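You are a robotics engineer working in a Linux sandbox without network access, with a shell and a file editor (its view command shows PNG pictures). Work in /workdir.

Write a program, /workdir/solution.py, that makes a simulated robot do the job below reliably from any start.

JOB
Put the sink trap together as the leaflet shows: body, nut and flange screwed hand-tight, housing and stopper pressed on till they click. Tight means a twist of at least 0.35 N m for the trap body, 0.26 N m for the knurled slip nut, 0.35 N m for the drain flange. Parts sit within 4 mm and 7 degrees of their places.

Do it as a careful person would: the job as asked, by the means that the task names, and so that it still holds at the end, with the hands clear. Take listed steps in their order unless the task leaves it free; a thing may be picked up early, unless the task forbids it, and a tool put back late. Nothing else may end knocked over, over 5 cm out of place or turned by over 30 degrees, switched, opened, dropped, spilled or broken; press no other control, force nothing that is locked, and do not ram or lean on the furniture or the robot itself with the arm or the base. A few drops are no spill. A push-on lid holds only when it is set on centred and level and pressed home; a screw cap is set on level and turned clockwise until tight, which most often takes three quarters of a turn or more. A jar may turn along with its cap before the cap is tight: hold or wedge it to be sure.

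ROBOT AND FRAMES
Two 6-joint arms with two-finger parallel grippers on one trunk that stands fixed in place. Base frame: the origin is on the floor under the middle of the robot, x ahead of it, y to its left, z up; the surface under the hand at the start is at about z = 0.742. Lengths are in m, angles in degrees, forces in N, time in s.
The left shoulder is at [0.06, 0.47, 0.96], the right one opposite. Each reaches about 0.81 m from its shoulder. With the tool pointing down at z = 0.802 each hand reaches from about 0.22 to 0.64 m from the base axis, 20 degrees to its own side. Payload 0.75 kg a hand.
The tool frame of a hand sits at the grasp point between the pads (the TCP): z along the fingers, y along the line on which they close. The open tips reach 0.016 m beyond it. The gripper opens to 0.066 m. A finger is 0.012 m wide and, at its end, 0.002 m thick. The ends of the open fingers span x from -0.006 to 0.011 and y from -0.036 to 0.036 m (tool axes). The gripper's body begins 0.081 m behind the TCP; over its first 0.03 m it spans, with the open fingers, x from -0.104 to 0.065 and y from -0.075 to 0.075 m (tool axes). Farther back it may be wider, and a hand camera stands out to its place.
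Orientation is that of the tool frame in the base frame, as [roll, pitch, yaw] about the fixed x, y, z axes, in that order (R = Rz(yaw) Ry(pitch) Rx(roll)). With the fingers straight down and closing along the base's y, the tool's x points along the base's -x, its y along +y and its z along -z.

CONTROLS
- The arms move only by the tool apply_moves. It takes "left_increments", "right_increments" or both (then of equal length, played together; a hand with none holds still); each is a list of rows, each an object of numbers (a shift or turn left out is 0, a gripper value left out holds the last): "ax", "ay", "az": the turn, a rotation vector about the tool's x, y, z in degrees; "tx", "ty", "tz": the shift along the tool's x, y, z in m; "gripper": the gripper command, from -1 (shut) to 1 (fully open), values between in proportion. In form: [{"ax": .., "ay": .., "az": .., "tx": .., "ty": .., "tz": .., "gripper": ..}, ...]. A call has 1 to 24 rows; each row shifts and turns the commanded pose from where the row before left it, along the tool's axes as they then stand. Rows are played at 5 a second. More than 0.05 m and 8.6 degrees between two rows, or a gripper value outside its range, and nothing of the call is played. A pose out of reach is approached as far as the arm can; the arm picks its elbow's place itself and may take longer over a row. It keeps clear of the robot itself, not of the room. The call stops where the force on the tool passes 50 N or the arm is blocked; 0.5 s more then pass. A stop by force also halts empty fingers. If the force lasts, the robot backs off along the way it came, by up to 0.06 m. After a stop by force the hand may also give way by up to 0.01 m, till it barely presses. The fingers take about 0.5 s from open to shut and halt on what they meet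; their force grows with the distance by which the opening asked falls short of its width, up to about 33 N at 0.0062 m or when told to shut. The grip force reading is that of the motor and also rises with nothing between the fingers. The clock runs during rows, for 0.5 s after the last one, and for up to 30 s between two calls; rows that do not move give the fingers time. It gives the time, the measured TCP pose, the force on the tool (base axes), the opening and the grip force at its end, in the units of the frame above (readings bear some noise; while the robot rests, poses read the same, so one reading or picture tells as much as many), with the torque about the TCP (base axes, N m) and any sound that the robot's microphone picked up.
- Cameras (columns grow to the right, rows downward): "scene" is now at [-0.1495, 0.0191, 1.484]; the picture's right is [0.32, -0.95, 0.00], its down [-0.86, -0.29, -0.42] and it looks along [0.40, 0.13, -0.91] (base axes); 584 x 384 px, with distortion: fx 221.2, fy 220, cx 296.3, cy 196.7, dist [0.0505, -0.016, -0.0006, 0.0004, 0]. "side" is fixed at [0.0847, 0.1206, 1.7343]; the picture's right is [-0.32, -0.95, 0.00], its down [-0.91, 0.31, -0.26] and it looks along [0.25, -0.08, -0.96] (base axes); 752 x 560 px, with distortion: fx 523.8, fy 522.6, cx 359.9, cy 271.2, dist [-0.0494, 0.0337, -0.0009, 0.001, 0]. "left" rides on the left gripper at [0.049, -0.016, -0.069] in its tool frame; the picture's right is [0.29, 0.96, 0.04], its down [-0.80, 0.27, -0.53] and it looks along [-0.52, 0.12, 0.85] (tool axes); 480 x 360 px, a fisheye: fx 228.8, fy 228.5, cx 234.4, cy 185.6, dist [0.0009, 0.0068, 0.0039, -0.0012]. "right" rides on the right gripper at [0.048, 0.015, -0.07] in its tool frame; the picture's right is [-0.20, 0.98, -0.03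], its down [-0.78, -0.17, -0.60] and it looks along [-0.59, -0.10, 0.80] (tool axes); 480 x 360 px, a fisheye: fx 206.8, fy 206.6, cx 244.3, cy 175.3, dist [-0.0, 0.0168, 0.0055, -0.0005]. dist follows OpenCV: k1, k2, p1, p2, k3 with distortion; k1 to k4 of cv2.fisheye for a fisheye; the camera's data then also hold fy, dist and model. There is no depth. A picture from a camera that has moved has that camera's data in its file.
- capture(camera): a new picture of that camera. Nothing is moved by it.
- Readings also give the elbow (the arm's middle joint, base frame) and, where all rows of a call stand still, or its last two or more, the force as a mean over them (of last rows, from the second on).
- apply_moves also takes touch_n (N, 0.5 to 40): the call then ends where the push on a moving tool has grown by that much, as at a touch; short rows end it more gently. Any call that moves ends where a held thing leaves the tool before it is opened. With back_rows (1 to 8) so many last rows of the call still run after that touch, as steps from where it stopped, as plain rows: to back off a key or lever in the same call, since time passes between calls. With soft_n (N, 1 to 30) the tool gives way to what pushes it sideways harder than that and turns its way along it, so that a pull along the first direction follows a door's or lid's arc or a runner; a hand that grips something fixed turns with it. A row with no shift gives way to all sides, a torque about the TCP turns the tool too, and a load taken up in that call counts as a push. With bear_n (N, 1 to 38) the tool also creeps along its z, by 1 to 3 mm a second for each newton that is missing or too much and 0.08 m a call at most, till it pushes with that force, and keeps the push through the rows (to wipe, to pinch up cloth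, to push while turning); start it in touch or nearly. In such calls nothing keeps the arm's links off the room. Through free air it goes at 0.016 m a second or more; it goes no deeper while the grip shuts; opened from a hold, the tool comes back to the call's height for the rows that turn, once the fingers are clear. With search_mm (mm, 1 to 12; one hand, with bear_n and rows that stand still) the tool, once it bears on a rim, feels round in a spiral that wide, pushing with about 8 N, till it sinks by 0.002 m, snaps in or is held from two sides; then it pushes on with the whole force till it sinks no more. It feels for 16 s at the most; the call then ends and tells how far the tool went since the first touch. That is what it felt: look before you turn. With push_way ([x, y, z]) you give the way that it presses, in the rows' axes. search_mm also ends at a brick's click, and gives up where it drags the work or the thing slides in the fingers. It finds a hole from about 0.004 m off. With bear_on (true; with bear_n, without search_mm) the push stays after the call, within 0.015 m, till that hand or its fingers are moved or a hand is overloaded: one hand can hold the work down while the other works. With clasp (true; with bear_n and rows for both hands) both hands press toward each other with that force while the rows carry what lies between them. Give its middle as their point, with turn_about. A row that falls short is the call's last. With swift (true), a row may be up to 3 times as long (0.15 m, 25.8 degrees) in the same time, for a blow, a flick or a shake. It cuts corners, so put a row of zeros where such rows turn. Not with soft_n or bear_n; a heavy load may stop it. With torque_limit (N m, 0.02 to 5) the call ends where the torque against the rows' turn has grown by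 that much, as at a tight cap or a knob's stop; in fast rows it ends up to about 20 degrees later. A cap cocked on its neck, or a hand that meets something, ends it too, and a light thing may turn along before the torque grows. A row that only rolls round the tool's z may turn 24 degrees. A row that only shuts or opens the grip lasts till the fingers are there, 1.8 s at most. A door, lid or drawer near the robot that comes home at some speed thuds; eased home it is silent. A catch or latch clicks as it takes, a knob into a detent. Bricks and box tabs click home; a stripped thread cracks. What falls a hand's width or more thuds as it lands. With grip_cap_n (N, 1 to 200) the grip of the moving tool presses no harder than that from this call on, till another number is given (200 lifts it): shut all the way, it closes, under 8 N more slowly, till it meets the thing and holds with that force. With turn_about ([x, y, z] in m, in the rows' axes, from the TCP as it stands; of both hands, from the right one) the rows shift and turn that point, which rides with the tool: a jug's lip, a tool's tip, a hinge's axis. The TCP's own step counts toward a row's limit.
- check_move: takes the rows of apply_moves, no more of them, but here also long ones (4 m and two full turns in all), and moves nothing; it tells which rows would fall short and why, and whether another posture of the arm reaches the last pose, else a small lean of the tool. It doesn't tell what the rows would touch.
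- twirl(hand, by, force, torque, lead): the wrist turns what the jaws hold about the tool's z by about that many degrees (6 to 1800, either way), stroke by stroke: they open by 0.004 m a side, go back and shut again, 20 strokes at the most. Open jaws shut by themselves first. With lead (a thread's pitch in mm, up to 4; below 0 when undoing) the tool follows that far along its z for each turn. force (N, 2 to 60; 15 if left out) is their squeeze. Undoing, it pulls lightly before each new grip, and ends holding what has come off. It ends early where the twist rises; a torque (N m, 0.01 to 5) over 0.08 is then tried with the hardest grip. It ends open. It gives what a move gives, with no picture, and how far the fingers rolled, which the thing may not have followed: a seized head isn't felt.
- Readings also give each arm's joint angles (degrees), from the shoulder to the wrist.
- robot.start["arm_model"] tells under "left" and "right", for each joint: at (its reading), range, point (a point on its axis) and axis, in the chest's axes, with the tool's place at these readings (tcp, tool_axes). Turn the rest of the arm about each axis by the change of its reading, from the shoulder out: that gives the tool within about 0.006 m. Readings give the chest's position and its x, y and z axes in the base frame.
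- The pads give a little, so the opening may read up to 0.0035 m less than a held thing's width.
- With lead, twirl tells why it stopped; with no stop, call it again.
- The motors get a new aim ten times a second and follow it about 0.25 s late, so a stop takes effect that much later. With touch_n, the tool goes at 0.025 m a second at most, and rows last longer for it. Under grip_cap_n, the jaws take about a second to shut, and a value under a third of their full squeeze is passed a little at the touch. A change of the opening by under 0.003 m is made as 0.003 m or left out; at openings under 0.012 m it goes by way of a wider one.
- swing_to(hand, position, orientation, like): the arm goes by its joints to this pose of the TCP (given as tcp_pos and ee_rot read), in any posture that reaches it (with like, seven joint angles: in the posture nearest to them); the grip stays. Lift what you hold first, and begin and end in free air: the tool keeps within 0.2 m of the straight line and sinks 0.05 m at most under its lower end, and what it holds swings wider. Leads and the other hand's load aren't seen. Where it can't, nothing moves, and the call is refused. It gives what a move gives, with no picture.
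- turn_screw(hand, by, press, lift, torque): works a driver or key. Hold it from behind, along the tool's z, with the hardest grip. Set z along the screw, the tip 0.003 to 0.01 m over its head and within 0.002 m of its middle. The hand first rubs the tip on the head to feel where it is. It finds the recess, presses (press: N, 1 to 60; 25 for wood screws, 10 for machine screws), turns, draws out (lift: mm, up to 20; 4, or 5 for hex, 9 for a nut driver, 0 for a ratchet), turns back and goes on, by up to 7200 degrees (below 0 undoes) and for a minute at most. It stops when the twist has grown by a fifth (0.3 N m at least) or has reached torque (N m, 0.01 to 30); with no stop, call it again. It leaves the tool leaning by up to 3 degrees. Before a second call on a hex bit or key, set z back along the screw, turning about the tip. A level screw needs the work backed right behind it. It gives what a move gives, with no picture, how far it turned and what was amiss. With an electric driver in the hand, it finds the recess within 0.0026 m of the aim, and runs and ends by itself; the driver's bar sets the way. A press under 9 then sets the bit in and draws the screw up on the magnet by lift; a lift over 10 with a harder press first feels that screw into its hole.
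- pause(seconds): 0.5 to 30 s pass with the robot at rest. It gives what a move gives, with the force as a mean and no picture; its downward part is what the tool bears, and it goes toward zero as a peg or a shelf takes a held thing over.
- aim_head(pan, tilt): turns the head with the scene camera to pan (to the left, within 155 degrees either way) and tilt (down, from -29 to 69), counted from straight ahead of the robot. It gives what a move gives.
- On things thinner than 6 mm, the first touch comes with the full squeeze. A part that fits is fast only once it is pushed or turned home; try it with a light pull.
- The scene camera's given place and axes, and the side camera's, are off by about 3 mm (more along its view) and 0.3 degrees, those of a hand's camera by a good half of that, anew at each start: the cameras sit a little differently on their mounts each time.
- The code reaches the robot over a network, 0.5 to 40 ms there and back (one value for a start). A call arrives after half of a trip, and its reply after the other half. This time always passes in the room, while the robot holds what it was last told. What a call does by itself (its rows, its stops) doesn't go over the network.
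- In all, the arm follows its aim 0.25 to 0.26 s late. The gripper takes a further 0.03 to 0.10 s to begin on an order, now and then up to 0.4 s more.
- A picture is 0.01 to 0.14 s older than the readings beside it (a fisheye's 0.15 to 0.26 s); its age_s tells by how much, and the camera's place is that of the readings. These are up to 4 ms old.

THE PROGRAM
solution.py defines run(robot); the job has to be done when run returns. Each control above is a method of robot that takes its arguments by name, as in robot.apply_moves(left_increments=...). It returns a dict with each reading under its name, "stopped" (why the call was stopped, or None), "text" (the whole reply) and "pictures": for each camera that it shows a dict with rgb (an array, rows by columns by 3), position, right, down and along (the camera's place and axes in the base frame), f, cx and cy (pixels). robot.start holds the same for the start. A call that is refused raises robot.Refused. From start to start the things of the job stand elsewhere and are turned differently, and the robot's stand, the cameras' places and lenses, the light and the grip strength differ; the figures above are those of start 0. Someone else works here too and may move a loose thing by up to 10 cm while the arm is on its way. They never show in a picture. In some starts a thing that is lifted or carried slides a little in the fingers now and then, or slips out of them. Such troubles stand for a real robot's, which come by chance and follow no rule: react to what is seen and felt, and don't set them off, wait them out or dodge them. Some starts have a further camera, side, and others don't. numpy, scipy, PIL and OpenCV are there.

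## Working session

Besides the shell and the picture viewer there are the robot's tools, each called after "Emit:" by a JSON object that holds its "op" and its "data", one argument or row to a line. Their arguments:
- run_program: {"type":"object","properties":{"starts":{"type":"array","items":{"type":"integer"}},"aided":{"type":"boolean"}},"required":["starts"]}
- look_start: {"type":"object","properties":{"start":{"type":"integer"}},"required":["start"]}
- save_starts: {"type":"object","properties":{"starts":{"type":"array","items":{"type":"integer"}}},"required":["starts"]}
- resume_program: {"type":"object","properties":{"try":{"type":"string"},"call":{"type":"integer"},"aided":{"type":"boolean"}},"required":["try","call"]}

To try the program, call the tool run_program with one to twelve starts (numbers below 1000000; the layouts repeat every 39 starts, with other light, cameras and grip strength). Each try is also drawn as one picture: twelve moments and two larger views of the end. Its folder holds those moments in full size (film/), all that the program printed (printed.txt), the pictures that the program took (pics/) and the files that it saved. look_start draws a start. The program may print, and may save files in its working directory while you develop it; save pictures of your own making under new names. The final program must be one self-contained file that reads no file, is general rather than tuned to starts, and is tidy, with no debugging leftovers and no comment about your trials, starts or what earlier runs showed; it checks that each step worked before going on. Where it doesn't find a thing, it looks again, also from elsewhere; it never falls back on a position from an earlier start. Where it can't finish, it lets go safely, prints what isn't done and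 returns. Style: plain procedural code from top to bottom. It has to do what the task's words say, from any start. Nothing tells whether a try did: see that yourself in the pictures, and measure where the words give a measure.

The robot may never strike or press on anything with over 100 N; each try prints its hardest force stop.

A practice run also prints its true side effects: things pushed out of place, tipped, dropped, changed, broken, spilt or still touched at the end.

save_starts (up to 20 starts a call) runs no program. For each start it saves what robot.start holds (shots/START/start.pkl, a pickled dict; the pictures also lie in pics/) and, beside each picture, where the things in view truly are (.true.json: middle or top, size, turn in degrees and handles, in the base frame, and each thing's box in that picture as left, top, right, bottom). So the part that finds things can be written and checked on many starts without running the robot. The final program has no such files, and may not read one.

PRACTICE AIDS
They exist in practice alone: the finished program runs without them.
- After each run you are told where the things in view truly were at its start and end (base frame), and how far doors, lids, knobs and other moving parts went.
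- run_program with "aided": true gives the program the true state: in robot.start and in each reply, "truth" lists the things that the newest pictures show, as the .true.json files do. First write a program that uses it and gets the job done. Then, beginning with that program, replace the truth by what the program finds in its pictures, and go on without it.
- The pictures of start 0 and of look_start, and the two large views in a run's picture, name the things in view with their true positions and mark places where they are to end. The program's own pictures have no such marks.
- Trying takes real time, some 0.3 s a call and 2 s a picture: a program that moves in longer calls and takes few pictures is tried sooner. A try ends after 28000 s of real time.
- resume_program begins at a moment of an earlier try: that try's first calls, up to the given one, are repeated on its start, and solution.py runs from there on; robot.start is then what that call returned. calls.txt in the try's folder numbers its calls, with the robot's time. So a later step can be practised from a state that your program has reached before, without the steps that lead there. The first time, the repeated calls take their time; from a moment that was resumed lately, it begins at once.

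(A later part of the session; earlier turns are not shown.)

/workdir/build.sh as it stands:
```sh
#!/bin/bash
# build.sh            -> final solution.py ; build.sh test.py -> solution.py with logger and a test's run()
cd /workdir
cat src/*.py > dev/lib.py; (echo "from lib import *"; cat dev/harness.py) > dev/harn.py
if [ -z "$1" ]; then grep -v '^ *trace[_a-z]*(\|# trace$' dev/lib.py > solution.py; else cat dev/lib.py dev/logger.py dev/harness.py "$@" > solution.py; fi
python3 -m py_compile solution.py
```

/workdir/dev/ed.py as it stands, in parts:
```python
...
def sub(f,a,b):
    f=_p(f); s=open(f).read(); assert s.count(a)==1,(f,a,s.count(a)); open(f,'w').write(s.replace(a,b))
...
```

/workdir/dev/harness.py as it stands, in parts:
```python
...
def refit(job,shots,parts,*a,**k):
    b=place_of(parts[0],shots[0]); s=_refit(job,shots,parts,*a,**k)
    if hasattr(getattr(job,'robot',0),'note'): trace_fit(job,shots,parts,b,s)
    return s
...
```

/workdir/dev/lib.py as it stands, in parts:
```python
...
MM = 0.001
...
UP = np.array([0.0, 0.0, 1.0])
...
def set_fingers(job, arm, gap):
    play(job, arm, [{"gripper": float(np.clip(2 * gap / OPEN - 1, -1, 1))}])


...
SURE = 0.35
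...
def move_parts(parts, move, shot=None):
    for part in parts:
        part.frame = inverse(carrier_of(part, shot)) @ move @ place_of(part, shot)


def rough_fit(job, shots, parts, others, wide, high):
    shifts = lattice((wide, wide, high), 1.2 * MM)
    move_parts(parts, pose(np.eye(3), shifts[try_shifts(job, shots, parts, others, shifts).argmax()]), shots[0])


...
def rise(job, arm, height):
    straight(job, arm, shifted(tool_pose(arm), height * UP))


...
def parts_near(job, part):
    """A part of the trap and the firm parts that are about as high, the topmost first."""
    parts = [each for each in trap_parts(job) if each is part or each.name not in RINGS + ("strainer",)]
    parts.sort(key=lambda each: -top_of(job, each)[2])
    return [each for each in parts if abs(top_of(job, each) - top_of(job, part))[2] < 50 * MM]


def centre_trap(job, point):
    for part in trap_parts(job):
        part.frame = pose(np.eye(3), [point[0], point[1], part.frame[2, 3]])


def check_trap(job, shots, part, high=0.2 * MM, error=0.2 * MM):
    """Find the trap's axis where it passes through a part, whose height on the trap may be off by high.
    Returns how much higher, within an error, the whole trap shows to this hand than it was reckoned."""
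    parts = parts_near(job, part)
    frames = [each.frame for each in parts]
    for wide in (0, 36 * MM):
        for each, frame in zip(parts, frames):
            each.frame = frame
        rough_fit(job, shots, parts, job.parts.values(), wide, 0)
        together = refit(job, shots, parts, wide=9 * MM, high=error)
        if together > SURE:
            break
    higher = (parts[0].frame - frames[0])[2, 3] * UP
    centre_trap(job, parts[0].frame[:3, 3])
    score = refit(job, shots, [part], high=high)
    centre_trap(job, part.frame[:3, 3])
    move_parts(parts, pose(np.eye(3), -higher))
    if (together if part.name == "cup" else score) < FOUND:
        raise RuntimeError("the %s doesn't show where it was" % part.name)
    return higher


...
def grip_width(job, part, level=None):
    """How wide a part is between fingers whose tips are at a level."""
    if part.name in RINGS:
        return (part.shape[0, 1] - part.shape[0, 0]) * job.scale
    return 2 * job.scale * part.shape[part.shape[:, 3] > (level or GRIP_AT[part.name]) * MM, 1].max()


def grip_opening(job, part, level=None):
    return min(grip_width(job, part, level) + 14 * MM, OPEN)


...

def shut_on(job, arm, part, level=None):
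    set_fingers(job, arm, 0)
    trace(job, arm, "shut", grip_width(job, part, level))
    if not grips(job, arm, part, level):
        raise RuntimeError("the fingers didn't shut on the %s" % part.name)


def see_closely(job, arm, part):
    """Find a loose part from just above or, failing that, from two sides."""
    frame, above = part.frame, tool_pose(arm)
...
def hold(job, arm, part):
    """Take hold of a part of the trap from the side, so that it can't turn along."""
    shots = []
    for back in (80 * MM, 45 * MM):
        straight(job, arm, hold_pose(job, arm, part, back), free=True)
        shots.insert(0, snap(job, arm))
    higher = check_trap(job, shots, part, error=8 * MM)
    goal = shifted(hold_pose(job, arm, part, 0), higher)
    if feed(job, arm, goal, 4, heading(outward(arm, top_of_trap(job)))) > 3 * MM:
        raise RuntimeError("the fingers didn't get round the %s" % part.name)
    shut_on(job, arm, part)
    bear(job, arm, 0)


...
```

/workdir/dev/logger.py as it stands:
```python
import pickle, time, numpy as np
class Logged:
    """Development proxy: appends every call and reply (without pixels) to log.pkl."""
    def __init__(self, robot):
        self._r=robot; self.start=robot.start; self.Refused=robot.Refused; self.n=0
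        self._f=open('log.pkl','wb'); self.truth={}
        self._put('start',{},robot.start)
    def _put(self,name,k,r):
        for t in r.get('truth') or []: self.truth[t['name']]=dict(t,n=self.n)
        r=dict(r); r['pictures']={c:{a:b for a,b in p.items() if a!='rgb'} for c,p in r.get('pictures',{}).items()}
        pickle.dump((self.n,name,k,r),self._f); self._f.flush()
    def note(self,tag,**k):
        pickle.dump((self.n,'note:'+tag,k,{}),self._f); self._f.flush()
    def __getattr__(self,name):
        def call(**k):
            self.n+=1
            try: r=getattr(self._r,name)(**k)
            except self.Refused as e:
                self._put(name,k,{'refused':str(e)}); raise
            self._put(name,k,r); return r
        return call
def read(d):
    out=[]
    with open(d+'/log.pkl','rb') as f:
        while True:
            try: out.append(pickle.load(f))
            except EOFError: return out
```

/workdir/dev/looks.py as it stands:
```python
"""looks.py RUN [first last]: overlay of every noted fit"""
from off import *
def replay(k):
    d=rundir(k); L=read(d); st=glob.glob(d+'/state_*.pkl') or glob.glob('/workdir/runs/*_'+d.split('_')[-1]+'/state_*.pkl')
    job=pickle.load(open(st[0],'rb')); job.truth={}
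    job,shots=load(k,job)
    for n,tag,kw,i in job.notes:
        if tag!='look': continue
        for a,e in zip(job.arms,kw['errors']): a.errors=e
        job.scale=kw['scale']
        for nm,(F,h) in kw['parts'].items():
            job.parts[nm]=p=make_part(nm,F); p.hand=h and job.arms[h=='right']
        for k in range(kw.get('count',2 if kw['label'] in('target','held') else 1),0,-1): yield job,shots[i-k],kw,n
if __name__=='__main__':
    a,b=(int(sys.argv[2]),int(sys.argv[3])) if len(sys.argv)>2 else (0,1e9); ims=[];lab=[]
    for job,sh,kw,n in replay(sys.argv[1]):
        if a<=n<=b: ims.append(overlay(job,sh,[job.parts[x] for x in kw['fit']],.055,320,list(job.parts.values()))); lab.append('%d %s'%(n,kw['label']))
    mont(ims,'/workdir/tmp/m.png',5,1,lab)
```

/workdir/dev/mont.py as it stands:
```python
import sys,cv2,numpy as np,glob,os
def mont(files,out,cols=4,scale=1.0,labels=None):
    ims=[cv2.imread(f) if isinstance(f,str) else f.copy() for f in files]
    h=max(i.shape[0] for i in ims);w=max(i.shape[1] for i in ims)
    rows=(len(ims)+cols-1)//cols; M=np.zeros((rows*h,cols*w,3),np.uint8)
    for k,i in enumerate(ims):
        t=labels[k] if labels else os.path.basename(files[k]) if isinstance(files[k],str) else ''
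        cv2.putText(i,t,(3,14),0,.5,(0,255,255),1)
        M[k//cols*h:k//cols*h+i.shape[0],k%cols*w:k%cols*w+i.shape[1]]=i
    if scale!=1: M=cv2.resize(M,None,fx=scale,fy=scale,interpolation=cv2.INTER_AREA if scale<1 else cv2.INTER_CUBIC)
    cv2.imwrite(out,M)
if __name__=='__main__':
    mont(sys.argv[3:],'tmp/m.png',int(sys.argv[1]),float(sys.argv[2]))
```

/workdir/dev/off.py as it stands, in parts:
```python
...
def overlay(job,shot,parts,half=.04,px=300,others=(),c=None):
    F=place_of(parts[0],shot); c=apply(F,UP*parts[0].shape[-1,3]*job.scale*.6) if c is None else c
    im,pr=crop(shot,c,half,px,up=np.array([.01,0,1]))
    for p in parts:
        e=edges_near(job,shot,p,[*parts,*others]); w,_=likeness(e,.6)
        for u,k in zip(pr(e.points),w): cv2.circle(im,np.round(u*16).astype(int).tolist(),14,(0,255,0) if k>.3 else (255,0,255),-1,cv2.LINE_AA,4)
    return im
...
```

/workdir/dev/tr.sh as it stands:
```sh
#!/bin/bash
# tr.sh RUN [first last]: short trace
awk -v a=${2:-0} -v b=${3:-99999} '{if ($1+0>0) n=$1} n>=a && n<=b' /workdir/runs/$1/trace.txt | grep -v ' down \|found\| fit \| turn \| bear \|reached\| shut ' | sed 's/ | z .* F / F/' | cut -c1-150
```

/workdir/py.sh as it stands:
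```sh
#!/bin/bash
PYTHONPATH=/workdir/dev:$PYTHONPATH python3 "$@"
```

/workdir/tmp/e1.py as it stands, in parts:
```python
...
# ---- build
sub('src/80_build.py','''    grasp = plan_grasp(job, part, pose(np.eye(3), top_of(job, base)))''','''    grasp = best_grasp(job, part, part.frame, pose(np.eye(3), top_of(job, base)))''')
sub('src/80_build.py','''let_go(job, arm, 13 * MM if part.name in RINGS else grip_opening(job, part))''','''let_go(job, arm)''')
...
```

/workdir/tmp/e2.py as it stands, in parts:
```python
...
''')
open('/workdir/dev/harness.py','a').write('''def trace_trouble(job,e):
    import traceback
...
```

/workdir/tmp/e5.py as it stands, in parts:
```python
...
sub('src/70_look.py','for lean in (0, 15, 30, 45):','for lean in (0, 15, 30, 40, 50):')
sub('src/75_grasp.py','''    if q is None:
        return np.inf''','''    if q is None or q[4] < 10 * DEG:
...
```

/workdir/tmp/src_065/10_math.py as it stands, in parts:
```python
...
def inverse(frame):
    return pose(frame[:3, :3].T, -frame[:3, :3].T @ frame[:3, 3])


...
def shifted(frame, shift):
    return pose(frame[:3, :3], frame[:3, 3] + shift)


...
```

```bash
cd /workdir && cat > tmp/k1.py <<'EOF'
from off import *
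from looks import replay
ims=[];lab=[]
for k,a in (('65_83',492),('65_83',596),('66_97',532)):
    c=0
    for job,sh,kw,n in replay(k):
        if n==a and c<2:
            c+=1
            ims.append(overlay(job,sh,[job.parts[x] for x in kw['fit']],.08,420,list(job.parts.values()))); lab.append('%s %d'%(k,n))
mont(ims,'/workdir/tmp/m.png',4,1,lab)
EOF
./py.sh tmp/k1.py
```

```text
(no output)
```

View /workdir/tmp/m.png

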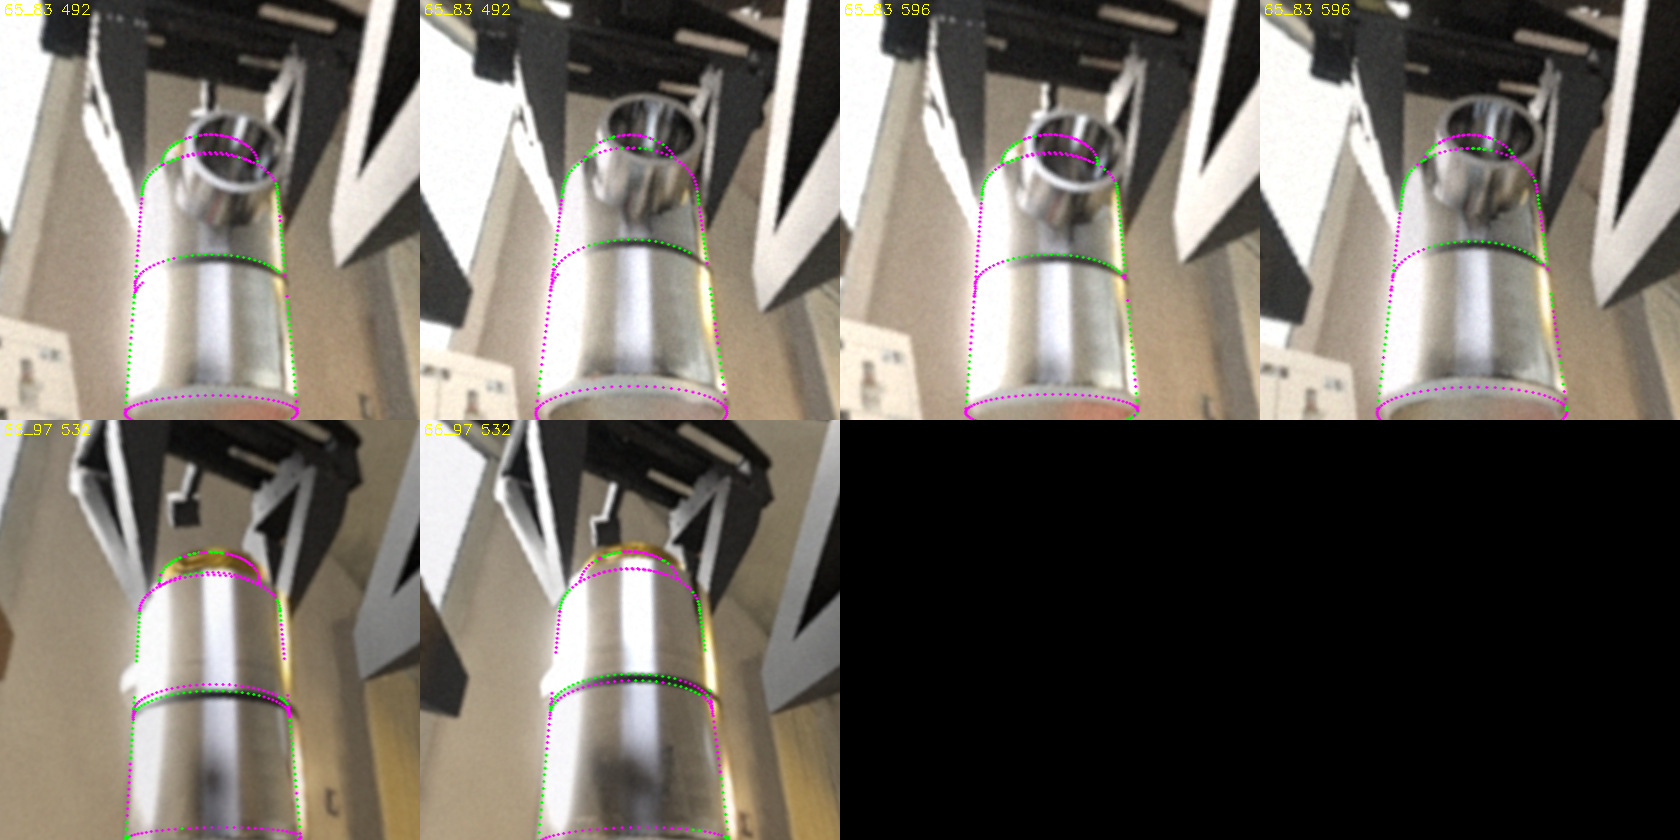

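```bash
cd /workdir && grep -H "TROUBLE" runs/0[4-6]*/trace.txt | sed 's/runs.//; s/.trace.txt:/ /; s/TROUBLE //; s/stopped in row [0-9]* //; s/; the commanded pose is now the measured one//' | grep "left the tool" | sed "s/the [a-z]* arm was stopped: ([a-z]* hand): the held thing left the tool//; s/'add_part', //; s/, 'follow', 'drive', 'play'//" | while read r n rest; do p=$(awk -v n=$n '$1+0<=n && /===== take/{p=$4} END{print p}' runs/$r/trace.txt); echo "$r $n $p $rest"; done | cut -c1-120; ls runs | grep -c '^0[4-6]'
```

```text
044_start2 198 gasket ['set_on', 'take', 'rise', 'straight']
044_start8 303 body ['set_on', 'travel']
050_start8 1229 flange ['set_on', 'take', 'rise', 'straight']
050_start9 1746 nut ['screw', 'tighten_in_air', 'rise', 'straight']
050_start9 2221 seal ['set_on', 'two_views', 'travel']
054_start10 701 washer ['seat_ring', 'push_ring', 'reach_down', 'feed', 'creep', 'drive', 'play']
054_start4 372 body ['take', 'pick_up', 'rise', 'straight']
054_start9 167 strainer ['set_on', 'set_on', 'line_up', 'straight']
054_start9 1278 flange ['take', 'pick_up', 'rise', 'straight']
055_start14 1095 housing ['take', 'rise', 'straight']
057_start18 977 housing ['set_on', 'two_views', 'travel']
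058_start25 1462 flange ['set_on', 'two_views', 'travel']
058_start43 2507 stopper ['take', 'rise', 'straight']
058_start46 219 gasket ['set_on', 'travel']
059_start43 1163 seal ['set_on', 'two_views', 'travel']
059_start56 1004 housing ['set_on', 'two_views', 'travel']
059_start58 646 washer ['set_on', 'two_views', 'travel']
061_start19 213 gasket ['fetch', 'set_down', 'feed', 'creep', 'drive', 'play']
062_start42 1490 stopper ['set_on', 'two_views', 'travel']
062_start60 718 nut ['set_on', 'two_views', 'travel']
062_start60 789 nut ['set_on', 'two_views', 'travel']
062_start60 1098 nut ['screw', 'tighten_in_air', 'rise', 'straight']
062_start63 1005 housing ['take', 'rise', 'straight']
063_start47 824 body ['screw', 'tighten_in_air', 'withdraw', 'set_fingers', 'play']
063_start48 673 pipe ['set_on', 'two_views', 'travel']
063_start48 914 nut ['set_on', 'two_views', 'travel']
064_start47 492 body ['screw', 'tighten_in_air', 'rise', 'straight']
065_start79 1159 seal ['take', 'rise', 'straight']
065_start79 1235 seal ['set_on', 'two_views', 'travel']
065_start84 655 washer ['set_on', 'two_views', 'travel']
066_start90 1425 stopper ['set_on', 'two_views', 'travel']
109
```

```bash
cd /workdir && tail -3 runs/062_start60/printed.txt && cat > tmp/e.py <<'EOF'
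import sys
sys.path.insert(0,'/workdir/dev')
from ed import *
sub('70_look','''    parts = parts_near(job, part)
    frames = [each.frame for each in parts]
    for wide in (0, 36 * MM):
        for each, frame in zip(parts, frames):
            each.frame = frame
        rough_fit(job, shots, parts, job.parts.values(), wide, 0)
        together = refit(job, shots, parts, wide=9 * MM, high=error)
        if together > SURE:
            break
    higher = (parts[0].frame - frames[0])[2, 3] * UP
    centre_trap(job, parts[0].frame[:3, 3])
''','''    parts = parts_near(job, part)
    reckoned, found, together = parts[0].frame, parts[0].frame, 0.0
    for wide in (0, 36 * MM):
        move_parts(parts, reckoned @ inverse(parts[0].frame))
        rough_fit(job, shots, parts, job.parts.values(), wide, 0)
        score = refit(job, shots, parts, wide=9 * MM, high=error)
        if score > together:
            found, together = parts[0].frame, score
        if together > SURE:
            break
    move_parts(parts, found @ inverse(parts[0].frame))
    higher = (found - reckoned)[2, 3] * UP
    centre_trap(job, found[:3, 3])
''')
sub('80_build','''    """Take hold of a part of the trap from the side, so that it can't turn along."""''',
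'''    """Take hold of a part of the trap from the side, so that it can't turn along. The cup hangs from
    the other hand then, in which the trap may have slid down."""''')
sub('80_build','''check_trap(job, shots, part, error=8 * MM)
    goal = shifted(hold_pose''','''check_trap(job, shots, part, error=(17 if part.name == "cup" else 8) * MM)
    goal = shifted(hold_pose''')
sub('75_grasp','''def shut_on(job, arm, part, level=None):
    set_fingers(job, arm, 0)
''','''def shut_on(job, arm, part, level=None):
    """Grip a part. Fingertips that meet the body's shoulder in place of its neck try again a little higher."""
    set_fingers(job, arm, 0)
    for _ in range(2):
        if part.name == "body" and arm.gap > grip_width(job, part, level) + 2.5 * MM:
            set_fingers(job, arm, grip_opening(job, part, level))
            rise(job, arm, 2.5 * MM)
            set_fingers(job, arm, 0)
''')
EOF
python3 tmp/e.py; grep -n "check_trap\|def fit_parts\|def refit\|refit" dev/logger.py dev/harness.py; sed -n 1,73p src/10_math.py
```

```text
flange done at 2074 s checkpoint 1763
stopper done at 2173 s checkpoint 1835
The trap is put together.
dev/harness.py:79:_run,_find,_refit=run,find_everything,refit
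dev/harness.py:80:def refit(job,shots,parts,*a,**k):
dev/harness.py:81:    b=place_of(parts[0],shots[0]); s=_refit(job,shots,parts,*a,**k)


# ---------------------------------------------------------------- poses

def unit(v):
    v = np.asarray(v, float)
    return v / (np.linalg.norm(v, axis=-1, keepdims=True) + 1e-12)


def length(v):
    return np.linalg.norm(v, axis=-1)


def turn(vector):
    return Rotation.from_rotvec(vector).as_matrix()


def turn_vector(matrix):
    return Rotation.from_matrix(matrix).as_rotvec()


def about(axis, angle):
    """Rotation about x (0), y (1) or z (2)."""
    i, j = (axis + 1) % 3, (axis + 2) % 3
    matrix = np.eye(3)
    matrix[i, i] = matrix[j, j] = np.cos(angle)
    matrix[j, i] = np.sin(angle)
    matrix[i, j] = -matrix[j, i]
    return matrix


def angle_between(a, b):
    return np.arctan2(length(np.cross(a, b)), np.dot(a, b))


def turn_onto(a, b):
    """The shortest rotation that takes direction a to direction b."""
    return turn(unit(np.cross(a, b)) * angle_between(a, b))


def heading(angle):
    return np.array([np.cos(angle), np.sin(angle), 0.0])


def circle(count):
    return np.array([heading(angle) for angle in np.arange(count) * 2 * np.pi / count])


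def pose(rotation, position):
    matrix = np.eye(4)
    matrix[:3, :3], matrix[:3, 3] = rotation, position
    return matrix


def inverse(frame):
    return pose(frame[:3, :3].T, -frame[:3, :3].T @ frame[:3, 3])


def apply(frame, points):
    return np.asarray(points) @ frame[:3, :3].T + frame[:3, 3]


def shifted(frame, shift):
    return pose(frame[:3, :3], frame[:3, 3] + shift)


def swung(frame, rotation, centre):
    """The frame after a rotation about a point."""
    return pose(rotation, centre - rotation @ centre) @ frame


def cross_matrix(v):
    return np.cross(np.eye(3), v[..., None, :])
```

```bash
cd /workdir && ./build.sh tmp/t0.py && python3 -m py_compile solution.py && rm -rf tmp/src_067 && cp -r src tmp/src_067
```

```text
(no output)
```

Emit:
{"op": "run_program", "data": {
  "starts": [93,97,85,87,88,89,91,92,94,95],
  "aided": true
}}

```text
start 93: the program ran to its end; ended at 2023 s after 1689 calls; force stops 0; side effects: none; picture: runs/067_start93/film.png
truly, at the start (base frame, m): trap cup middle [0.439, 0.06, 0.781], turned 40.0 degrees; hair strainer middle [0.5, 0.092, 0.783], turned -117.0 degrees; black gasket middle [0.374, 0.274, 0.762], turned -86.0 degrees; inlet pipe middle [0.311, 0.137, 0.793], turned -28.0 degrees; blue slip washer middle [0.371, 0.197, 0.764], turned 97.0 degrees; red basin seal middle [0.367, 0.112, 0.764], turned 88.0 degrees; trap body middle [0.527, -0.007, 0.783], turned -160.0 degrees; knurled slip nut middle [0.556, -0.195, 0.763], turned -154.0 degrees; brass drain housing middle [0.37, -0.099, 0.774], turned 128.0 degrees; drain flange middle [0.344, -0.192, 0.764], turned -88.0 degrees; pop-up stopper middle [0.253, -0.226, 0.766], turned -92.0 degrees; plumbing board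 middle [0.428, -0.009, 0.754], turned -92.0 degrees
truly, at the end (base frame, m): trap cup middle [0.343, 0.032, 0.781], turned -89.0 degrees; hair strainer middle [0.345, 0.032, 0.791], turned -146.0 degrees; black gasket middle [0.344, 0.031, 0.797], turned -122.0 degrees; inlet pipe middle [0.343, 0.032, 0.865], turned -29.0 degrees; blue slip washer middle [0.343, 0.032, 0.862], turned 129.0 degrees; red basin seal middle [0.342, 0.031, 0.929], turned 120.0 degrees; trap body middle [0.342, 0.043, 0.829], turned 9.0 degrees; knurled slip nut middle [0.343, 0.032, 0.86], turned 50.0 degrees; brass drain housing middle [0.343, 0.032, 0.911], turned 93.0 degrees; drain flange middle [0.343, 0.032, 0.929], turned -34.0 degrees; pop-up stopper middle [0.343, 0.032, 0.937], turned -161.0 degrees; coral towel middle [0.594, -0.551, 0.769], its own corners [[0.558, -0.436, 0.753], [0.515, -0.543, 0.754], [0.491, -0.661, 0.755], [0.589, -0.457, 0.79]], 29% lying open
off [ 5.01 -2.81  1.09] worst 2.8 scale 1.077 checkpoint 88
cup done at 160 s checkpoint 130
strainer done at 227 s checkpoint 194
gasket done at 314 s checkpoint 273
body done at 636 s checkpoint 536
pipe done at 700 s checkpoint 593
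washer done at 794 s checkpoint 673
nut done at 1174 s checkpoint 998
housing done at 1278 s checkpoint 1083
seal done at 1362 s checkpoint 1154
flange done at 1758 s checkpoint 1503
stopper done at 2009 s checkpoint 1681
The trap is put together.

start 97: the program ran to its end; ended at 2053 s after 1614 calls; force stops 0; side effects: none; picture: runs/067_start97/film.png
truly, at the start (base frame, m): trap cup middle [0.531, 0.097, 0.774], turned 62.0 degrees; hair strainer middle [0.508, 0.293, 0.776], turned -22.0 degrees; black gasket middle [0.41, 0.316, 0.757], turned -84.0 degrees; inlet pipe middle [0.385, 0.055, 0.785], turned -159.0 degrees; blue slip washer middle [0.405, 0.231, 0.759], turned -97.0 degrees; red basin seal middle [0.409, 0.146, 0.759], turned 81.0 degrees; trap body middle [0.332, -0.042, 0.776], turned 69.0 degrees; knurled slip nut middle [0.321, -0.163, 0.757], turned 102.0 degrees; brass drain housing middle [0.553, -0.191, 0.767], turned -169.0 degrees; drain flange middle [0.445, -0.169, 0.758], turned -106.0 degrees; pop-up stopper middle [0.446, -0.253, 0.761], turned -4.0 degrees; plumbing board middle [0.472, 0.029, 0.749], turned -91.0 degrees
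truly, at the end (base frame, m): trap cup middle [0.412, -0.095, 0.774], turned -103.0 degrees; hair strainer middle [0.411, -0.094, 0.784], turned -113.0 degrees; black gasket middle [0.412, -0.095, 0.789], turned 108.0 degrees; inlet pipe middle [0.412, -0.094, 0.852], turned 54.0 degrees; blue slip washer middle [0.411, -0.095, 0.849], turned -117.0 degrees; red basin seal middle [0.412, -0.095, 0.912], turned -89.0 degrees; trap body middle [0.403, -0.1, 0.819], turned 125.0 degrees; knurled slip nut middle [0.412, -0.095, 0.848], turned -166.0 degrees; brass drain housing middle [0.412, -0.094, 0.895], turned -163.0 degrees; drain flange middle [0.412, -0.094, 0.912], turned -15.0 degrees; pop-up stopper middle [0.412, -0.094, 0.92], turned -17.0 degrees; coral towel middle [0.649, -0.511, 0.763], its own corners [[0.61, -0.398, 0.748], [0.57, -0.505, 0.748], [0.548, -0.624, 0.749], [0.641, -0.417, 0.784]], 29% lying open
off [ 4.27  0.61  4.05] worst 3.5 scale 0.997 checkpoint 88
cup done at 160 s checkpoint 131
strainer done at 236 s checkpoint 191
gasket: the left arm was stopped: stopped in row 15 (left hand): the held thing left the tool; the commanded pose is now the measured one
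   at call 213
gasket done at 527 s checkpoint 363
body done at 832 s checkpoint 612
pipe done at 898 s checkpoint 671
washer done at 1014 s checkpoint 756
nut done at 1356 s checkpoint 1058
housing done at 1442 s checkpoint 1137
seal done at 1549 s checkpoint 1211
flange: the right arm was stopped: stopped in row 7 (right hand): the held thing left the tool; the commanded pose is now the measured one
   at call 1240
flange done at 1959 s checkpoint 1537
stopper done at 2037 s checkpoint 1606
The trap is put together.

start 85: the program ran to its end; ended at 1919 s after 1580 calls; force stops 0; side effects: none; picture: runs/067_start85/film.png
truly, at the start (base frame, m): trap cup middle [0.53, 0.109, 0.762], turned 174.0 degrees; hair strainer middle [0.481, 0.206, 0.764], turned 156.0 degrees; black gasket middle [0.351, 0.33, 0.747], turned -109.0 degrees; inlet pipe middle [0.361, 0.079, 0.773], turned 41.0 degrees; blue slip washer middle [0.353, 0.243, 0.748], turned 96.0 degrees; red basin seal middle [0.359, 0.154, 0.749], turned -76.0 degrees; trap body middle [0.535, -0.027, 0.764], turned -83.0 degrees; knurled slip nut middle [0.297, -0.176, 0.745], turned -27.0 degrees; brass drain housing middle [0.409, -0.267, 0.756], turned -72.0 degrees; drain flange middle [0.397, -0.088, 0.747], turned 105.0 degrees; pop-up stopper middle [0.54, -0.142, 0.75], turned -65.0 degrees; plumbing board middle [0.433, 0.04, 0.739], turned -87.0 degrees; sink trap leaflet middle [0.736, 0.106, 0.865], turned -100.0 degrees
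truly, at the end (base frame, m): trap cup middle [0.44, 0.117, 0.762], turned -60.0 degrees; hair strainer middle [0.44, 0.116, 0.771], turned -6.0 degrees; black gasket middle [0.439, 0.118, 0.776], turned 113.0 degrees; inlet pipe middle [0.44, 0.117, 0.835], turned -46.0 degrees; blue slip washer middle [0.44, 0.118, 0.832], turned 42.0 degrees; red basin seal middle [0.44, 0.118, 0.89], turned -130.0 degrees; trap body middle [0.433, 0.124, 0.804], turned 47.0 degrees; knurled slip nut middle [0.44, 0.117, 0.831], turned -164.0 degrees; brass drain housing middle [0.44, 0.117, 0.875], turned -179.0 degrees; drain flange middle [0.44, 0.117, 0.89], turned 136.0 degrees; pop-up stopper middle [0.44, 0.117, 0.898], turned 18.0 degrees; coral towel middle [0.648, -0.485, 0.753], its own corners [[0.602, -0.374, 0.738], [0.568, -0.483, 0.738], [0.555, -0.603, 0.739], [0.634, -0.391, 0.774]], 29% lying open
off [ 2.48  0.59  2.89] worst 2.1 scale 0.935 checkpoint 88
cup done at 160 s checkpoint 128
strainer done at 217 s checkpoint 183
gasket done at 306 s checkpoint 260
body done at 635 s checkpoint 531
pipe done at 706 s checkpoint 597
washer done at 800 s checkpoint 682
nut: the right arm was stopped: stopped in row 7 (right hand): the held thing left the tool; the commanded pose is now the measured one
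   at call 708
nut done at 1289 s checkpoint 1060
housing done at 1403 s checkpoint 1147
seal done at 1492 s checkpoint 1223
flange done at 1805 s checkpoint 1496
stopper done at 1905 s checkpoint 1572
The trap is put together.

start 87: the program ran to its end; ended at 1923 s after 1535 calls; force stops 0; side effects: none; picture: runs/067_start87/film.png
truly, at the start (base frame, m): trap cup middle [0.458, -0.023, 0.768], turned 16.0 degrees; hair strainer middle [0.44, 0.189, 0.77], turned -45.0 degrees; black gasket middle [0.384, 0.301, 0.751], turned -92.0 degrees; inlet pipe middle [0.44, 0.081, 0.78], turned -139.0 degrees; blue slip washer middle [0.38, 0.212, 0.752], turned 78.0 degrees; red basin seal middle [0.378, 0.134, 0.753], turned -93.0 degrees; trap body middle [0.537, 0.034, 0.77], turned 153.0 degrees; knurled slip nut middle [0.298, -0.08, 0.751], turned 124.0 degrees; brass drain housing middle [0.563, -0.235, 0.762], turned 77.0 degrees; drain flange middle [0.359, -0.185, 0.752], turned -81.0 degrees; pop-up stopper middle [0.273, -0.206, 0.75], turned 30.0 degrees; plumbing board middle [0.438, 0.016, 0.743], turned -93.0 degrees
truly, at the end (base frame, m): trap cup middle [0.389, -0.083, 0.768], turned -102.0 degrees; hair strainer middle [0.388, -0.082, 0.779], turned -48.0 degrees; black gasket middle [0.389, -0.083, 0.784], turned -13.0 degrees; inlet pipe middle [0.389, -0.083, 0.849], turned -153.0 degrees; blue slip washer middle [0.389, -0.083, 0.846], turned -96.0 degrees; red basin seal middle [0.389, -0.084, 0.91], turned 111.0 degrees; trap body middle [0.379, -0.079, 0.814], turned 67.0 degrees; knurled slip nut middle [0.389, -0.083, 0.844], turned -143.0 degrees; brass drain housing middle [0.389, -0.083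, 0.893], turned 103.0 degrees; drain flange middle [0.389, -0.083, 0.91], turned -125.0 degrees; pop-up stopper middle [0.389, -0.083, 0.919], turned -105.0 degrees; coral towel middle [0.608, -0.514, 0.757], its own corners [[0.571, -0.4, 0.742], [0.529, -0.507, 0.742], [0.505, -0.625, 0.743], [0.602, -0.42, 0.778]], 29% lying open
off [ 4.72  0.41  2.25] worst 2.9 scale 1.032 checkpoint 88
cup done at 161 s checkpoint 129
strainer done at 249 s checkpoint 192
gasket done at 366 s checkpoint 269
body done at 697 s checkpoint 528
pipe done at 771 s checkpoint 588
washer done at 980 s checkpoint 755
nut done at 1324 s checkpoint 1045
housing done at 1414 s checkpoint 1126
seal done at 1521 s checkpoint 1198
flange done at 1826 s checkpoint 1460
stopper done at 1907 s checkpoint 1527
The trap is put together.

start 88: the program ran to its end; ended at 2247 s after 1693 calls; force stops 0; side effects: none; picture: runs/067_start88/film.png
truly, at the start (base frame, m): trap cup middle [0.48, 0.218, 0.771], turned -33.0 degrees; hair strainer middle [0.563, 0.342, 0.773], turned 159.0 degrees; black gasket middle [0.397, 0.423, 0.753], turned 89.0 degrees; inlet pipe middle [0.366, 0.148, 0.783], turned 126.0 degrees; blue slip washer middle [0.39, 0.335, 0.755], turned 71.0 degrees; red basin seal middle [0.407, 0.248, 0.756], turned 93.0 degrees; trap body middle [0.531, 0.045, 0.773], turned -31.0 degrees; knurled slip nut middle [0.323, -0.039, 0.753], turned -92.0 degrees; brass drain housing middle [0.593, 0.162, 0.764], turned -59.0 degrees; drain flange middle [0.609, -0.092, 0.755], turned -86.0 degrees; pop-up stopper middle [0.35, -0.127, 0.758], turned -105.0 degrees; plumbing board middle [0.467, 0.14, 0.745], turned -89.0 degrees
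truly, at the end (base frame, m): trap cup middle [0.369, 0.048, 0.771], turned -133.0 degrees; hair strainer middle [0.369, 0.046, 0.782], turned 87.0 degrees; black gasket middle [0.369, 0.048, 0.787], turned 41.0 degrees; inlet pipe middle [0.37, 0.048, 0.853], turned -107.0 degrees; blue slip washer middle [0.369, 0.047, 0.85], turned 131.0 degrees; red basin seal middle [0.369, 0.048, 0.916], turned 166.0 degrees; trap body middle [0.366, 0.058, 0.818], turned 20.0 degrees; knurled slip nut middle [0.369, 0.048, 0.848], turned 125.0 degrees; brass drain housing middle [0.37, 0.048, 0.898], turned -82.0 degrees; drain flange middle [0.37, 0.048, 0.916], turned 37.0 degrees; pop-up stopper middle [0.122, 0.16, 0.064], turned 78.0 degrees; coral towel middle [0.661, -0.395, 0.758], its own corners [[0.618, -0.282, 0.744], [0.582, -0.389, 0.744], [0.564, -0.508, 0.746], [0.64, -0.315, 0.776]], 28% lying open
off [-7.52 -1.14 -0.52] worst 1.8 scale 1.043 checkpoint 88
cup done at 153 s checkpoint 129
strainer done at 210 s checkpoint 184
gasket done at 298 s checkpoint 264
body done at 595 s checkpoint 520
pipe done at 660 s checkpoint 578
washer done at 766 s checkpoint 673
nut done at 1121 s checkpoint 973
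housing done at 1209 s checkpoint 1056
seal done at 1292 s checkpoint 1124
flange done at 1602 s checkpoint 1391
stopper: the right arm was stopped: stopped in row 9 (right hand): the held thing left the tool; the commanded pose is now the measured one
   at call 1420
stopper: the stopper doesn't show where it was
   at call 1474
stopper: the stopper doesn't show where it was
   at call 1527
stopper: the stopper doesn't show where it was
   at call 1579
stopper: the stopper doesn't show where it was
   at call 1632
stopper: the stopper doesn't show where it was
   at call 1685
Not done: stopper.

start 89: the program ran to its end; ended at 1759 s after 1467 calls; force stops 0; side effects: none; picture: runs/067_start89/film.png
truly, at the start (base frame, m): trap cup middle [0.524, 0.068, 0.764], turned -4.0 degrees; hair strainer middle [0.502, -0.01, 0.766], turned 120.0 degrees; black gasket middle [0.392, 0.282, 0.749], turned 88.0 degrees; inlet pipe middle [0.558, 0.205, 0.774], turned -48.0 degrees; blue slip washer middle [0.385, 0.197, 0.75], turned 99.0 degrees; red basin seal middle [0.37, 0.118, 0.751], turned 82.0 degrees; trap body middle [0.53, -0.247, 0.766], turned -38.0 degrees; knurled slip nut middle [0.418, -0.157, 0.748], turned -98.0 degrees; brass drain housing middle [0.315, -0.191, 0.758], turned -52.0 degrees; drain flange middle [0.281, -0.107, 0.749], turned 173.0 degrees; pop-up stopper middle [0.472, -0.318, 0.752], turned -4.0 degrees; plumbing board middle [0.429, -0.007, 0.74], turned -96.0 degrees; sink trap leaflet middle [0.744, -0.015, 0.866], turned -101.0 degrees
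truly, at the end (base frame, m): trap cup middle [0.365, -0.058, 0.764], turned -97.0 degrees; hair strainer middle [0.366, -0.058, 0.773], turned 53.0 degrees; black gasket middle [0.365, -0.058, 0.778], turned -168.0 degrees; inlet pipe middle [0.365, -0.058, 0.837], turned -121.0 degrees; blue slip washer middle [0.365, -0.058, 0.835], turned -93.0 degrees; red basin seal middle [0.366, -0.058, 0.893], turned -48.0 degrees; trap body middle [0.359, -0.065, 0.806], turned 139.0 degrees; knurled slip nut middle [0.365, -0.058, 0.833], turned 70.0 degrees; brass drain housing middle [0.365, -0.058, 0.877], turned -106.0 degrees; drain flange middle [0.365, -0.058, 0.893], turned -96.0 degrees; pop-up stopper middle [0.365, -0.058, 0.901], turned 29.0 degrees; coral towel middle [0.556, -0.56, 0.755], its own corners [[0.528, -0.443, 0.739], [0.478, -0.546, 0.74], [0.444, -0.662, 0.741], [0.557, -0.466, 0.776]], 29% lying open
off [ 3.23 -0.59 -0.24] worst 2.6 scale 0.934 checkpoint 88
cup done at 154 s checkpoint 128
strainer done at 226 s checkpoint 187
gasket done at 339 s checkpoint 268
body done at 633 s checkpoint 516
pipe done at 723 s checkpoint 586
washer done at 850 s checkpoint 686
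nut done at 1182 s checkpoint 972
housing done at 1263 s checkpoint 1049
seal done at 1367 s checkpoint 1124
flange done at 1667 s checkpoint 1391
stopper done at 1743 s checkpoint 1459
The trap is put together.

start 91: the program ran to its end; ended at 1853 s after 1540 calls; force stops 0; side effects: none; picture: runs/067_start91/film.png
truly, at the start (base frame, m): trap cup middle [0.52, -0.06, 0.777], turned -99.0 degrees; hair strainer middle [0.398, 0.061, 0.779], turned -26.0 degrees; black gasket middle [0.396, 0.318, 0.76], turned -98.0 degrees; inlet pipe middle [0.588, 0.293, 0.789], turned -47.0 degrees; blue slip washer middle [0.389, 0.229, 0.761], turned 71.0 degrees; red basin seal middle [0.401, 0.141, 0.762], turned 96.0 degrees; trap body middle [0.583, -0.046, 0.779], turned -179.0 degrees; knurled slip nut middle [0.443, -0.067, 0.759], turned 154.0 degrees; brass drain housing middle [0.408, -0.241, 0.77], turned 156.0 degrees; drain flange middle [0.335, -0.152, 0.761], turned 175.0 degrees; pop-up stopper middle [0.323, 0.019, 0.764], turned 169.0 degrees; plumbing board middle [0.45, 0.027, 0.751], turned -93.0 degrees
truly, at the end (base frame, m): trap cup middle [0.353, -0.06, 0.777], turned -83.0 degrees; hair strainer middle [0.353, -0.059, 0.787], turned -50.0 degrees; black gasket middle [0.353, -0.06, 0.793], turned 74.0 degrees; inlet pipe middle [0.353, -0.06, 0.857], turned -101.0 degrees; blue slip washer middle [0.353, -0.06, 0.854], turned -103.0 degrees; red basin seal middle [0.353, -0.06, 0.918], turned -46.0 degrees; trap body middle [0.344, -0.056, 0.823], turned 65.0 degrees; knurled slip nut middle [0.353, -0.06, 0.853], turned -144.0 degrees; brass drain housing middle [0.353, -0.06, 0.901], turned 178.0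 degrees; drain flange middle [0.353, -0.06, 0.918], turned -95.0 degrees; pop-up stopper middle [0.353, -0.06, 0.927], turned -147.0 degrees; coral towel middle [0.625, -0.515, 0.766], its own corners [[0.587, -0.402, 0.75], [0.546, -0.509, 0.751], [0.524, -0.627, 0.752], [0.618, -0.421, 0.787]], 29% lying open
off [ 4.02  1.15  2.07] worst 2.5 scale 1.025 checkpoint 88
cup done at 158 s checkpoint 131
strainer done at 235 s checkpoint 193
gasket done at 349 s checkpoint 275
body done at 662 s checkpoint 533
pipe done at 743 s checkpoint 595
washer done at 858 s checkpoint 680
nut done at 1195 s checkpoint 977
housing done at 1278 s checkpoint 1054
seal done at 1384 s checkpoint 1129
flange done at 1736 s checkpoint 1456
stopper done at 1836 s checkpoint 1532
The trap is put together.

start 92: the program ran to its end; ended at 2024 s after 1621 calls; force stops 0; side effects: none; picture: runs/067_start92/film.png
truly, at the start (base frame, m): trap cup middle [0.595, 0.117, 0.777], turned -171.0 degrees; hair strainer middle [0.364, 0.324, 0.779], turned 9.0 degrees; black gasket middle [0.421, 0.443, 0.762], turned -68.0 degrees; inlet pipe middle [0.502, 0.076, 0.788], turned 76.0 degrees; blue slip washer middle [0.423, 0.353, 0.763], turned 99.0 degrees; red basin seal middle [0.434, 0.274, 0.764], turned -89.0 degrees; trap body middle [0.388, 0.158, 0.779], turned 90.0 degrees; knurled slip nut middle [0.59, 0.017, 0.761], turned 56.0 degrees; brass drain housing middle [0.632, -0.086, 0.771], turned 44.0 degrees; drain flange middle [0.423, 0.027, 0.762], turned -91.0 degrees; pop-up stopper middle [0.44, -0.18, 0.765], turned -119.0 degrees; plumbing board middle [0.506, 0.151, 0.753], turned -86.0 degrees
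truly, at the end (base frame, m): trap cup middle [0.41, -0.08, 0.777], turned 17.0 degrees; hair strainer middle [0.41, -0.079, 0.787], turned -21.0 degrees; black gasket middle [0.41, -0.08, 0.792], turned -143.0 degrees; inlet pipe middle [0.41, -0.079, 0.852], turned 51.0 degrees; blue slip washer middle [0.41, -0.08, 0.849], turned 137.0 degrees; red basin seal middle [0.409, -0.079, 0.909], turned 91.0 degrees; trap body middle [0.409, -0.089, 0.82], turned 175.0 degrees; knurled slip nut middle [0.41, -0.08, 0.848], turned 9.0 degrees; brass drain housing middle [0.41, -0.079, 0.893], turned 135.0 degrees; drain flange middle [0.41, -0.079, 0.909], turned 14.0 degrees; pop-up stopper middle [0.41, -0.079, 0.917], turned -138.0 degrees; coral towel middle [0.727, -0.371, 0.768], its own corners [[0.68, -0.261, 0.752], [0.648, -0.371, 0.753], [0.635, -0.491, 0.754], [0.713, -0.278, 0.789]], 29% lying open
off [-4.01  3.41  0.24] worst 5.7 scale 0.956 checkpoint 88
cup done at 164 s checkpoint 130
strainer done at 245 s checkpoint 189
gasket done at 380 s checkpoint 286
body done at 728 s checkpoint 564
pipe done at 852 s checkpoint 665
washer done at 982 s checkpoint 759
nut done at 1350 s checkpoint 1068
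housing done at 1454 s checkpoint 1154
seal done at 1572 s checkpoint 1237
flange done at 1904 s checkpoint 1519
stopper done at 2008 s checkpoint 1613
The trap is put together.

start 94: the program ran to its end; ended at 1768 s after 1575 calls; force stops 0; side effects: none; picture: runs/067_start94/film.png
truly, at the start (base frame, m): trap cup middle [0.511, 0.063, 0.769], turned -79.0 degrees; hair strainer middle [0.283, 0.273, 0.771], turned 46.0 degrees; black gasket middle [0.352, 0.353, 0.75], turned 120.0 degrees; inlet pipe middle [0.517, 0.138, 0.781], turned 147.0 degrees; blue slip washer middle [0.351, 0.264, 0.752], turned -108.0 degrees; red basin seal middle [0.373, 0.198, 0.752], turned 110.0 degrees; trap body middle [0.298, 0.051, 0.771], turned 100.0 degrees; knurled slip nut middle [0.308, -0.013, 0.751], turned 20.0 degrees; brass drain housing middle [0.501, -0.159, 0.762], turned -29.0 degrees; drain flange middle [0.405, 0.0, 0.752], turned -109.0 degrees; pop-up stopper middle [0.527, -0.026, 0.756], turned -135.0 degrees; plumbing board middle [0.436, 0.075, 0.742], turned -86.0 degrees; sink trap leaflet middle [0.741, 0.191, 0.868], turned -94.0 degrees
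truly, at the end (base frame, m): trap cup middle [0.397, 0.102, 0.769], turned -44.0 degrees; hair strainer middle [0.397, 0.102, 0.78], turned -24.0 degrees; black gasket middle [0.397, 0.103, 0.786], turned 74.0 degrees; inlet pipe middle [0.397, 0.102, 0.854], turned 91.0 degrees; blue slip washer middle [0.397, 0.102, 0.851], turned -150.0 degrees; red basin seal middle [0.397, 0.102, 0.919], turned 105.0 degrees; trap body middle [0.403, 0.093, 0.818], turned -149.0 degrees; knurled slip nut middle [0.397, 0.102, 0.849], turned 102.0 degrees; brass drain housing middle [0.397, 0.102, 0.9], turned -79.0 degrees; drain flange middle [0.397, 0.102, 0.919], turned -6.0 degrees; pop-up stopper middle [0.397, 0.102, 0.927], turned -149.0 degrees; coral towel middle [0.661, -0.445, 0.757], its own corners [[0.613, -0.335, 0.741], [0.582, -0.446, 0.742], [0.571, -0.566, 0.743], [0.646, -0.352, 0.778]], 29% lying open
off [ 4.33  1.31 -0.12] worst 2.9 scale 1.081 checkpoint 88
cup done at 157 s checkpoint 130
strainer done at 215 s checkpoint 187
gasket done at 316 s checkpoint 281
body done at 619 s checkpoint 550
pipe done at 680 s checkpoint 609
washer done at 764 s checkpoint 687
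nut done at 1107 s checkpoint 1001
housing done at 1218 s checkpoint 1094
seal done at 1296 s checkpoint 1162
flange done at 1655 s checkpoint 1488
stopper done at 1755 s checkpoint 1567
The trap is put together.

start 95: the program ran to its end; ended at 1737 s after 1491 calls; force stops 0; side effects: none; picture: runs/067_start95/film.png
truly, at the start (base frame, m): trap cup middle [0.343, 0.1, 0.764], turned 19.0 degrees; hair strainer middle [0.5, 0.225, 0.766], turned 108.0 degrees; black gasket middle [0.339, 0.404, 0.747], turned -85.0 degrees; inlet pipe middle [0.435, 0.264, 0.776], turned -44.0 degrees; blue slip washer middle [0.349, 0.324, 0.749], turned -98.0 degrees; red basin seal middle [0.352, 0.242, 0.749], turned -87.0 degrees; trap body middle [0.568, 0.065, 0.766], turned -17.0 degrees; knurled slip nut middle [0.321, -0.007, 0.747], turned 76.0 degrees; brass drain housing middle [0.469, -0.055, 0.758], turned 59.0 degrees; drain flange middle [0.409, 0.015, 0.749], turned 85.0 degrees; pop-up stopper middle [0.395, -0.204, 0.752], turned -178.0 degrees; plumbing board middle [0.431, 0.129, 0.739], turned -85.0 degrees
truly, at the end (base frame, m): trap cup middle [0.369, 0.113, 0.764], turned -53.0 degrees; hair strainer middle [0.369, 0.114, 0.775], turned -4.0 degrees; black gasket middle [0.368, 0.114, 0.78], turned 176.0 degrees; inlet pipe middle [0.368, 0.114, 0.844], turned 60.0 degrees; blue slip washer middle [0.368, 0.113, 0.842], turned 27.0 degrees; red basin seal middle [0.368, 0.113, 0.906], turned -85.0 degrees; trap body middle [0.364, 0.123, 0.81], turned 28.0 degrees; knurled slip nut middle [0.369, 0.113, 0.84], turned -175.0 degrees; brass drain housing middle [0.368, 0.114, 0.889], turned 62.0 degrees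; drain flange middle [0.368, 0.114, 0.906], turned 92.0 degrees; pop-up stopper middle [0.368, 0.114, 0.914], turned -20.0 degrees; coral towel middle [0.663, -0.388, 0.753], its own corners [[0.613, -0.279, 0.738], [0.583, -0.389, 0.738], [0.573, -0.51, 0.739], [0.646, -0.295, 0.774]], 29% lying open
off [ 4.80  3.82  1.19] worst 5.4 scale 1.024 checkpoint 88
cup done at 155 s checkpoint 130
strainer done at 210 s checkpoint 185
gasket done at 305 s checkpoint 270
body done at 635 s checkpoint 544
pipe done at 704 s checkpoint 609
washer done at 790 s checkpoint 687
nut done at 1130 s checkpoint 985
housing done at 1238 s checkpoint 1082
seal done at 1319 s checkpoint 1151
flange done at 1622 s checkpoint 1410
stopper done at 1720 s checkpoint 1482
The trap is put together.
```

```bash
cd /workdir && cat tmp/q2.py; ./py.sh tmp/q2.py 67_88 1414 1424 stopper 2>&1 | cut -c1-220; dev/tr.sh 067_start88 1391 1425 | grep -v "  true"; sed -n 1418,1423p runs/067_start88/calls.txt | cut -c1-200
```

```text
from off import *
k=sys.argv[1]; a,b=int(sys.argv[2]),int(sys.argv[3]); names=sys.argv[4:]
for n,name,kw,r in read(rundir(k)):
    if a<=n<=b and 'left_tcp_pos' in r:
        h=[x for x in('left','right') if x+'_increments' in kw or kw.get('camera')==x or kw.get('hand')==x]; h=h[0] if h else 'left'
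        rows=kw.get(h+'_increments',[])
        T={t['name']:t for t in r.get('truth') or []}
        print(n,name[:5],h[0],len(rows),'t%.1f'%r['t'],np.array(r[h+'_tcp_pos'])*1000,'gap',r[h+'_finger_gap'],'gf',r[h+'_gripper_force'],'F',r[h+'_wrist_force'],r.get('heard') or '',*[(x,(np.array(T[LONG[x]]['centre'])*1000).round().astype(int).tolist(),T[LONG[x]].get('tilt'),T[LONG[x]]['yaw']) for x in names if LONG[x] in T])
1414 apply r 1 t1633.9 [ 352.00 -123.90  779.10] gap 0.0474 gf 32.8 F [-0.2, -1.0, 5.6]  ('stopper', [350, -127, 758], 0, -105.0)
1415 apply r 6 t1635.6 [ 351.60 -124.10  804.00] gap 0.0474 gf 33.0 F [0.0, 1.1, -3.3]  ('stopper', [350, -127, 783], 0, -104.0)
1417 apply r 24 t1641.7 [377.70 -52.50 967.20] gap 0.0474 gf 32.7 F [4.9, 5.6, -0.2]  ('stopper', [382, -59, 944], 17, -161.0)
1418 apply r 19 t1646.0 [ 390.80   35.90  985.20] gap 0.0474 gf 32.9 F [1.1, 0.6, 0.1]  ('stopper', [397, 38, 960], 11, 130.0)
1420 apply r 9 t1648.5 [ 350.10   84.90  987.20] gap 0.0 gf 23.2 F [-0.3, -1.6, -0.7] thud ('stopper', [177, 162, 412], 126, -3.0)
1422 apply r 1 t1649.7 [ 350.40   86.10  987.80] gap 0.064 gf 0.1 F [0.0, 1.0, 1.1] thud ('stopper', [105, 148, 64], 52, 134.0)
1423 apply r 1 t1650.4 [ 350.40   86.10  987.80] gap 0.064 gf 0.1 F [0.3, 1.3, 0.4]  ('stopper', [120, 157, 64], 52, 80.0)
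1424 apply r 5 t1651.9 [  350.60    87.60  1021.90] gap 0.064 gf 0.1 F [0.5, 0.0, -3.1]  ('stopper', [122, 160, 64], 52, 78.0)
1391 ===== take stopper right 30.0 185.38 59.73 1.26 F[ 0.53  0.06 -2.19] Mz -0.03 
1420 TROUBLE the right arm was stopped: stopped in row 9 (right hand): the held thing left the tool; the commanded pose is now the measured one ['add_
1418 1646.0 s apply_moves
1419 1646.0 s capture
1420 1648.5 s apply_moves
1421 1648.6 s capture
1422 1649.7 s apply_moves
1423 1650.4 s apply_moves
```

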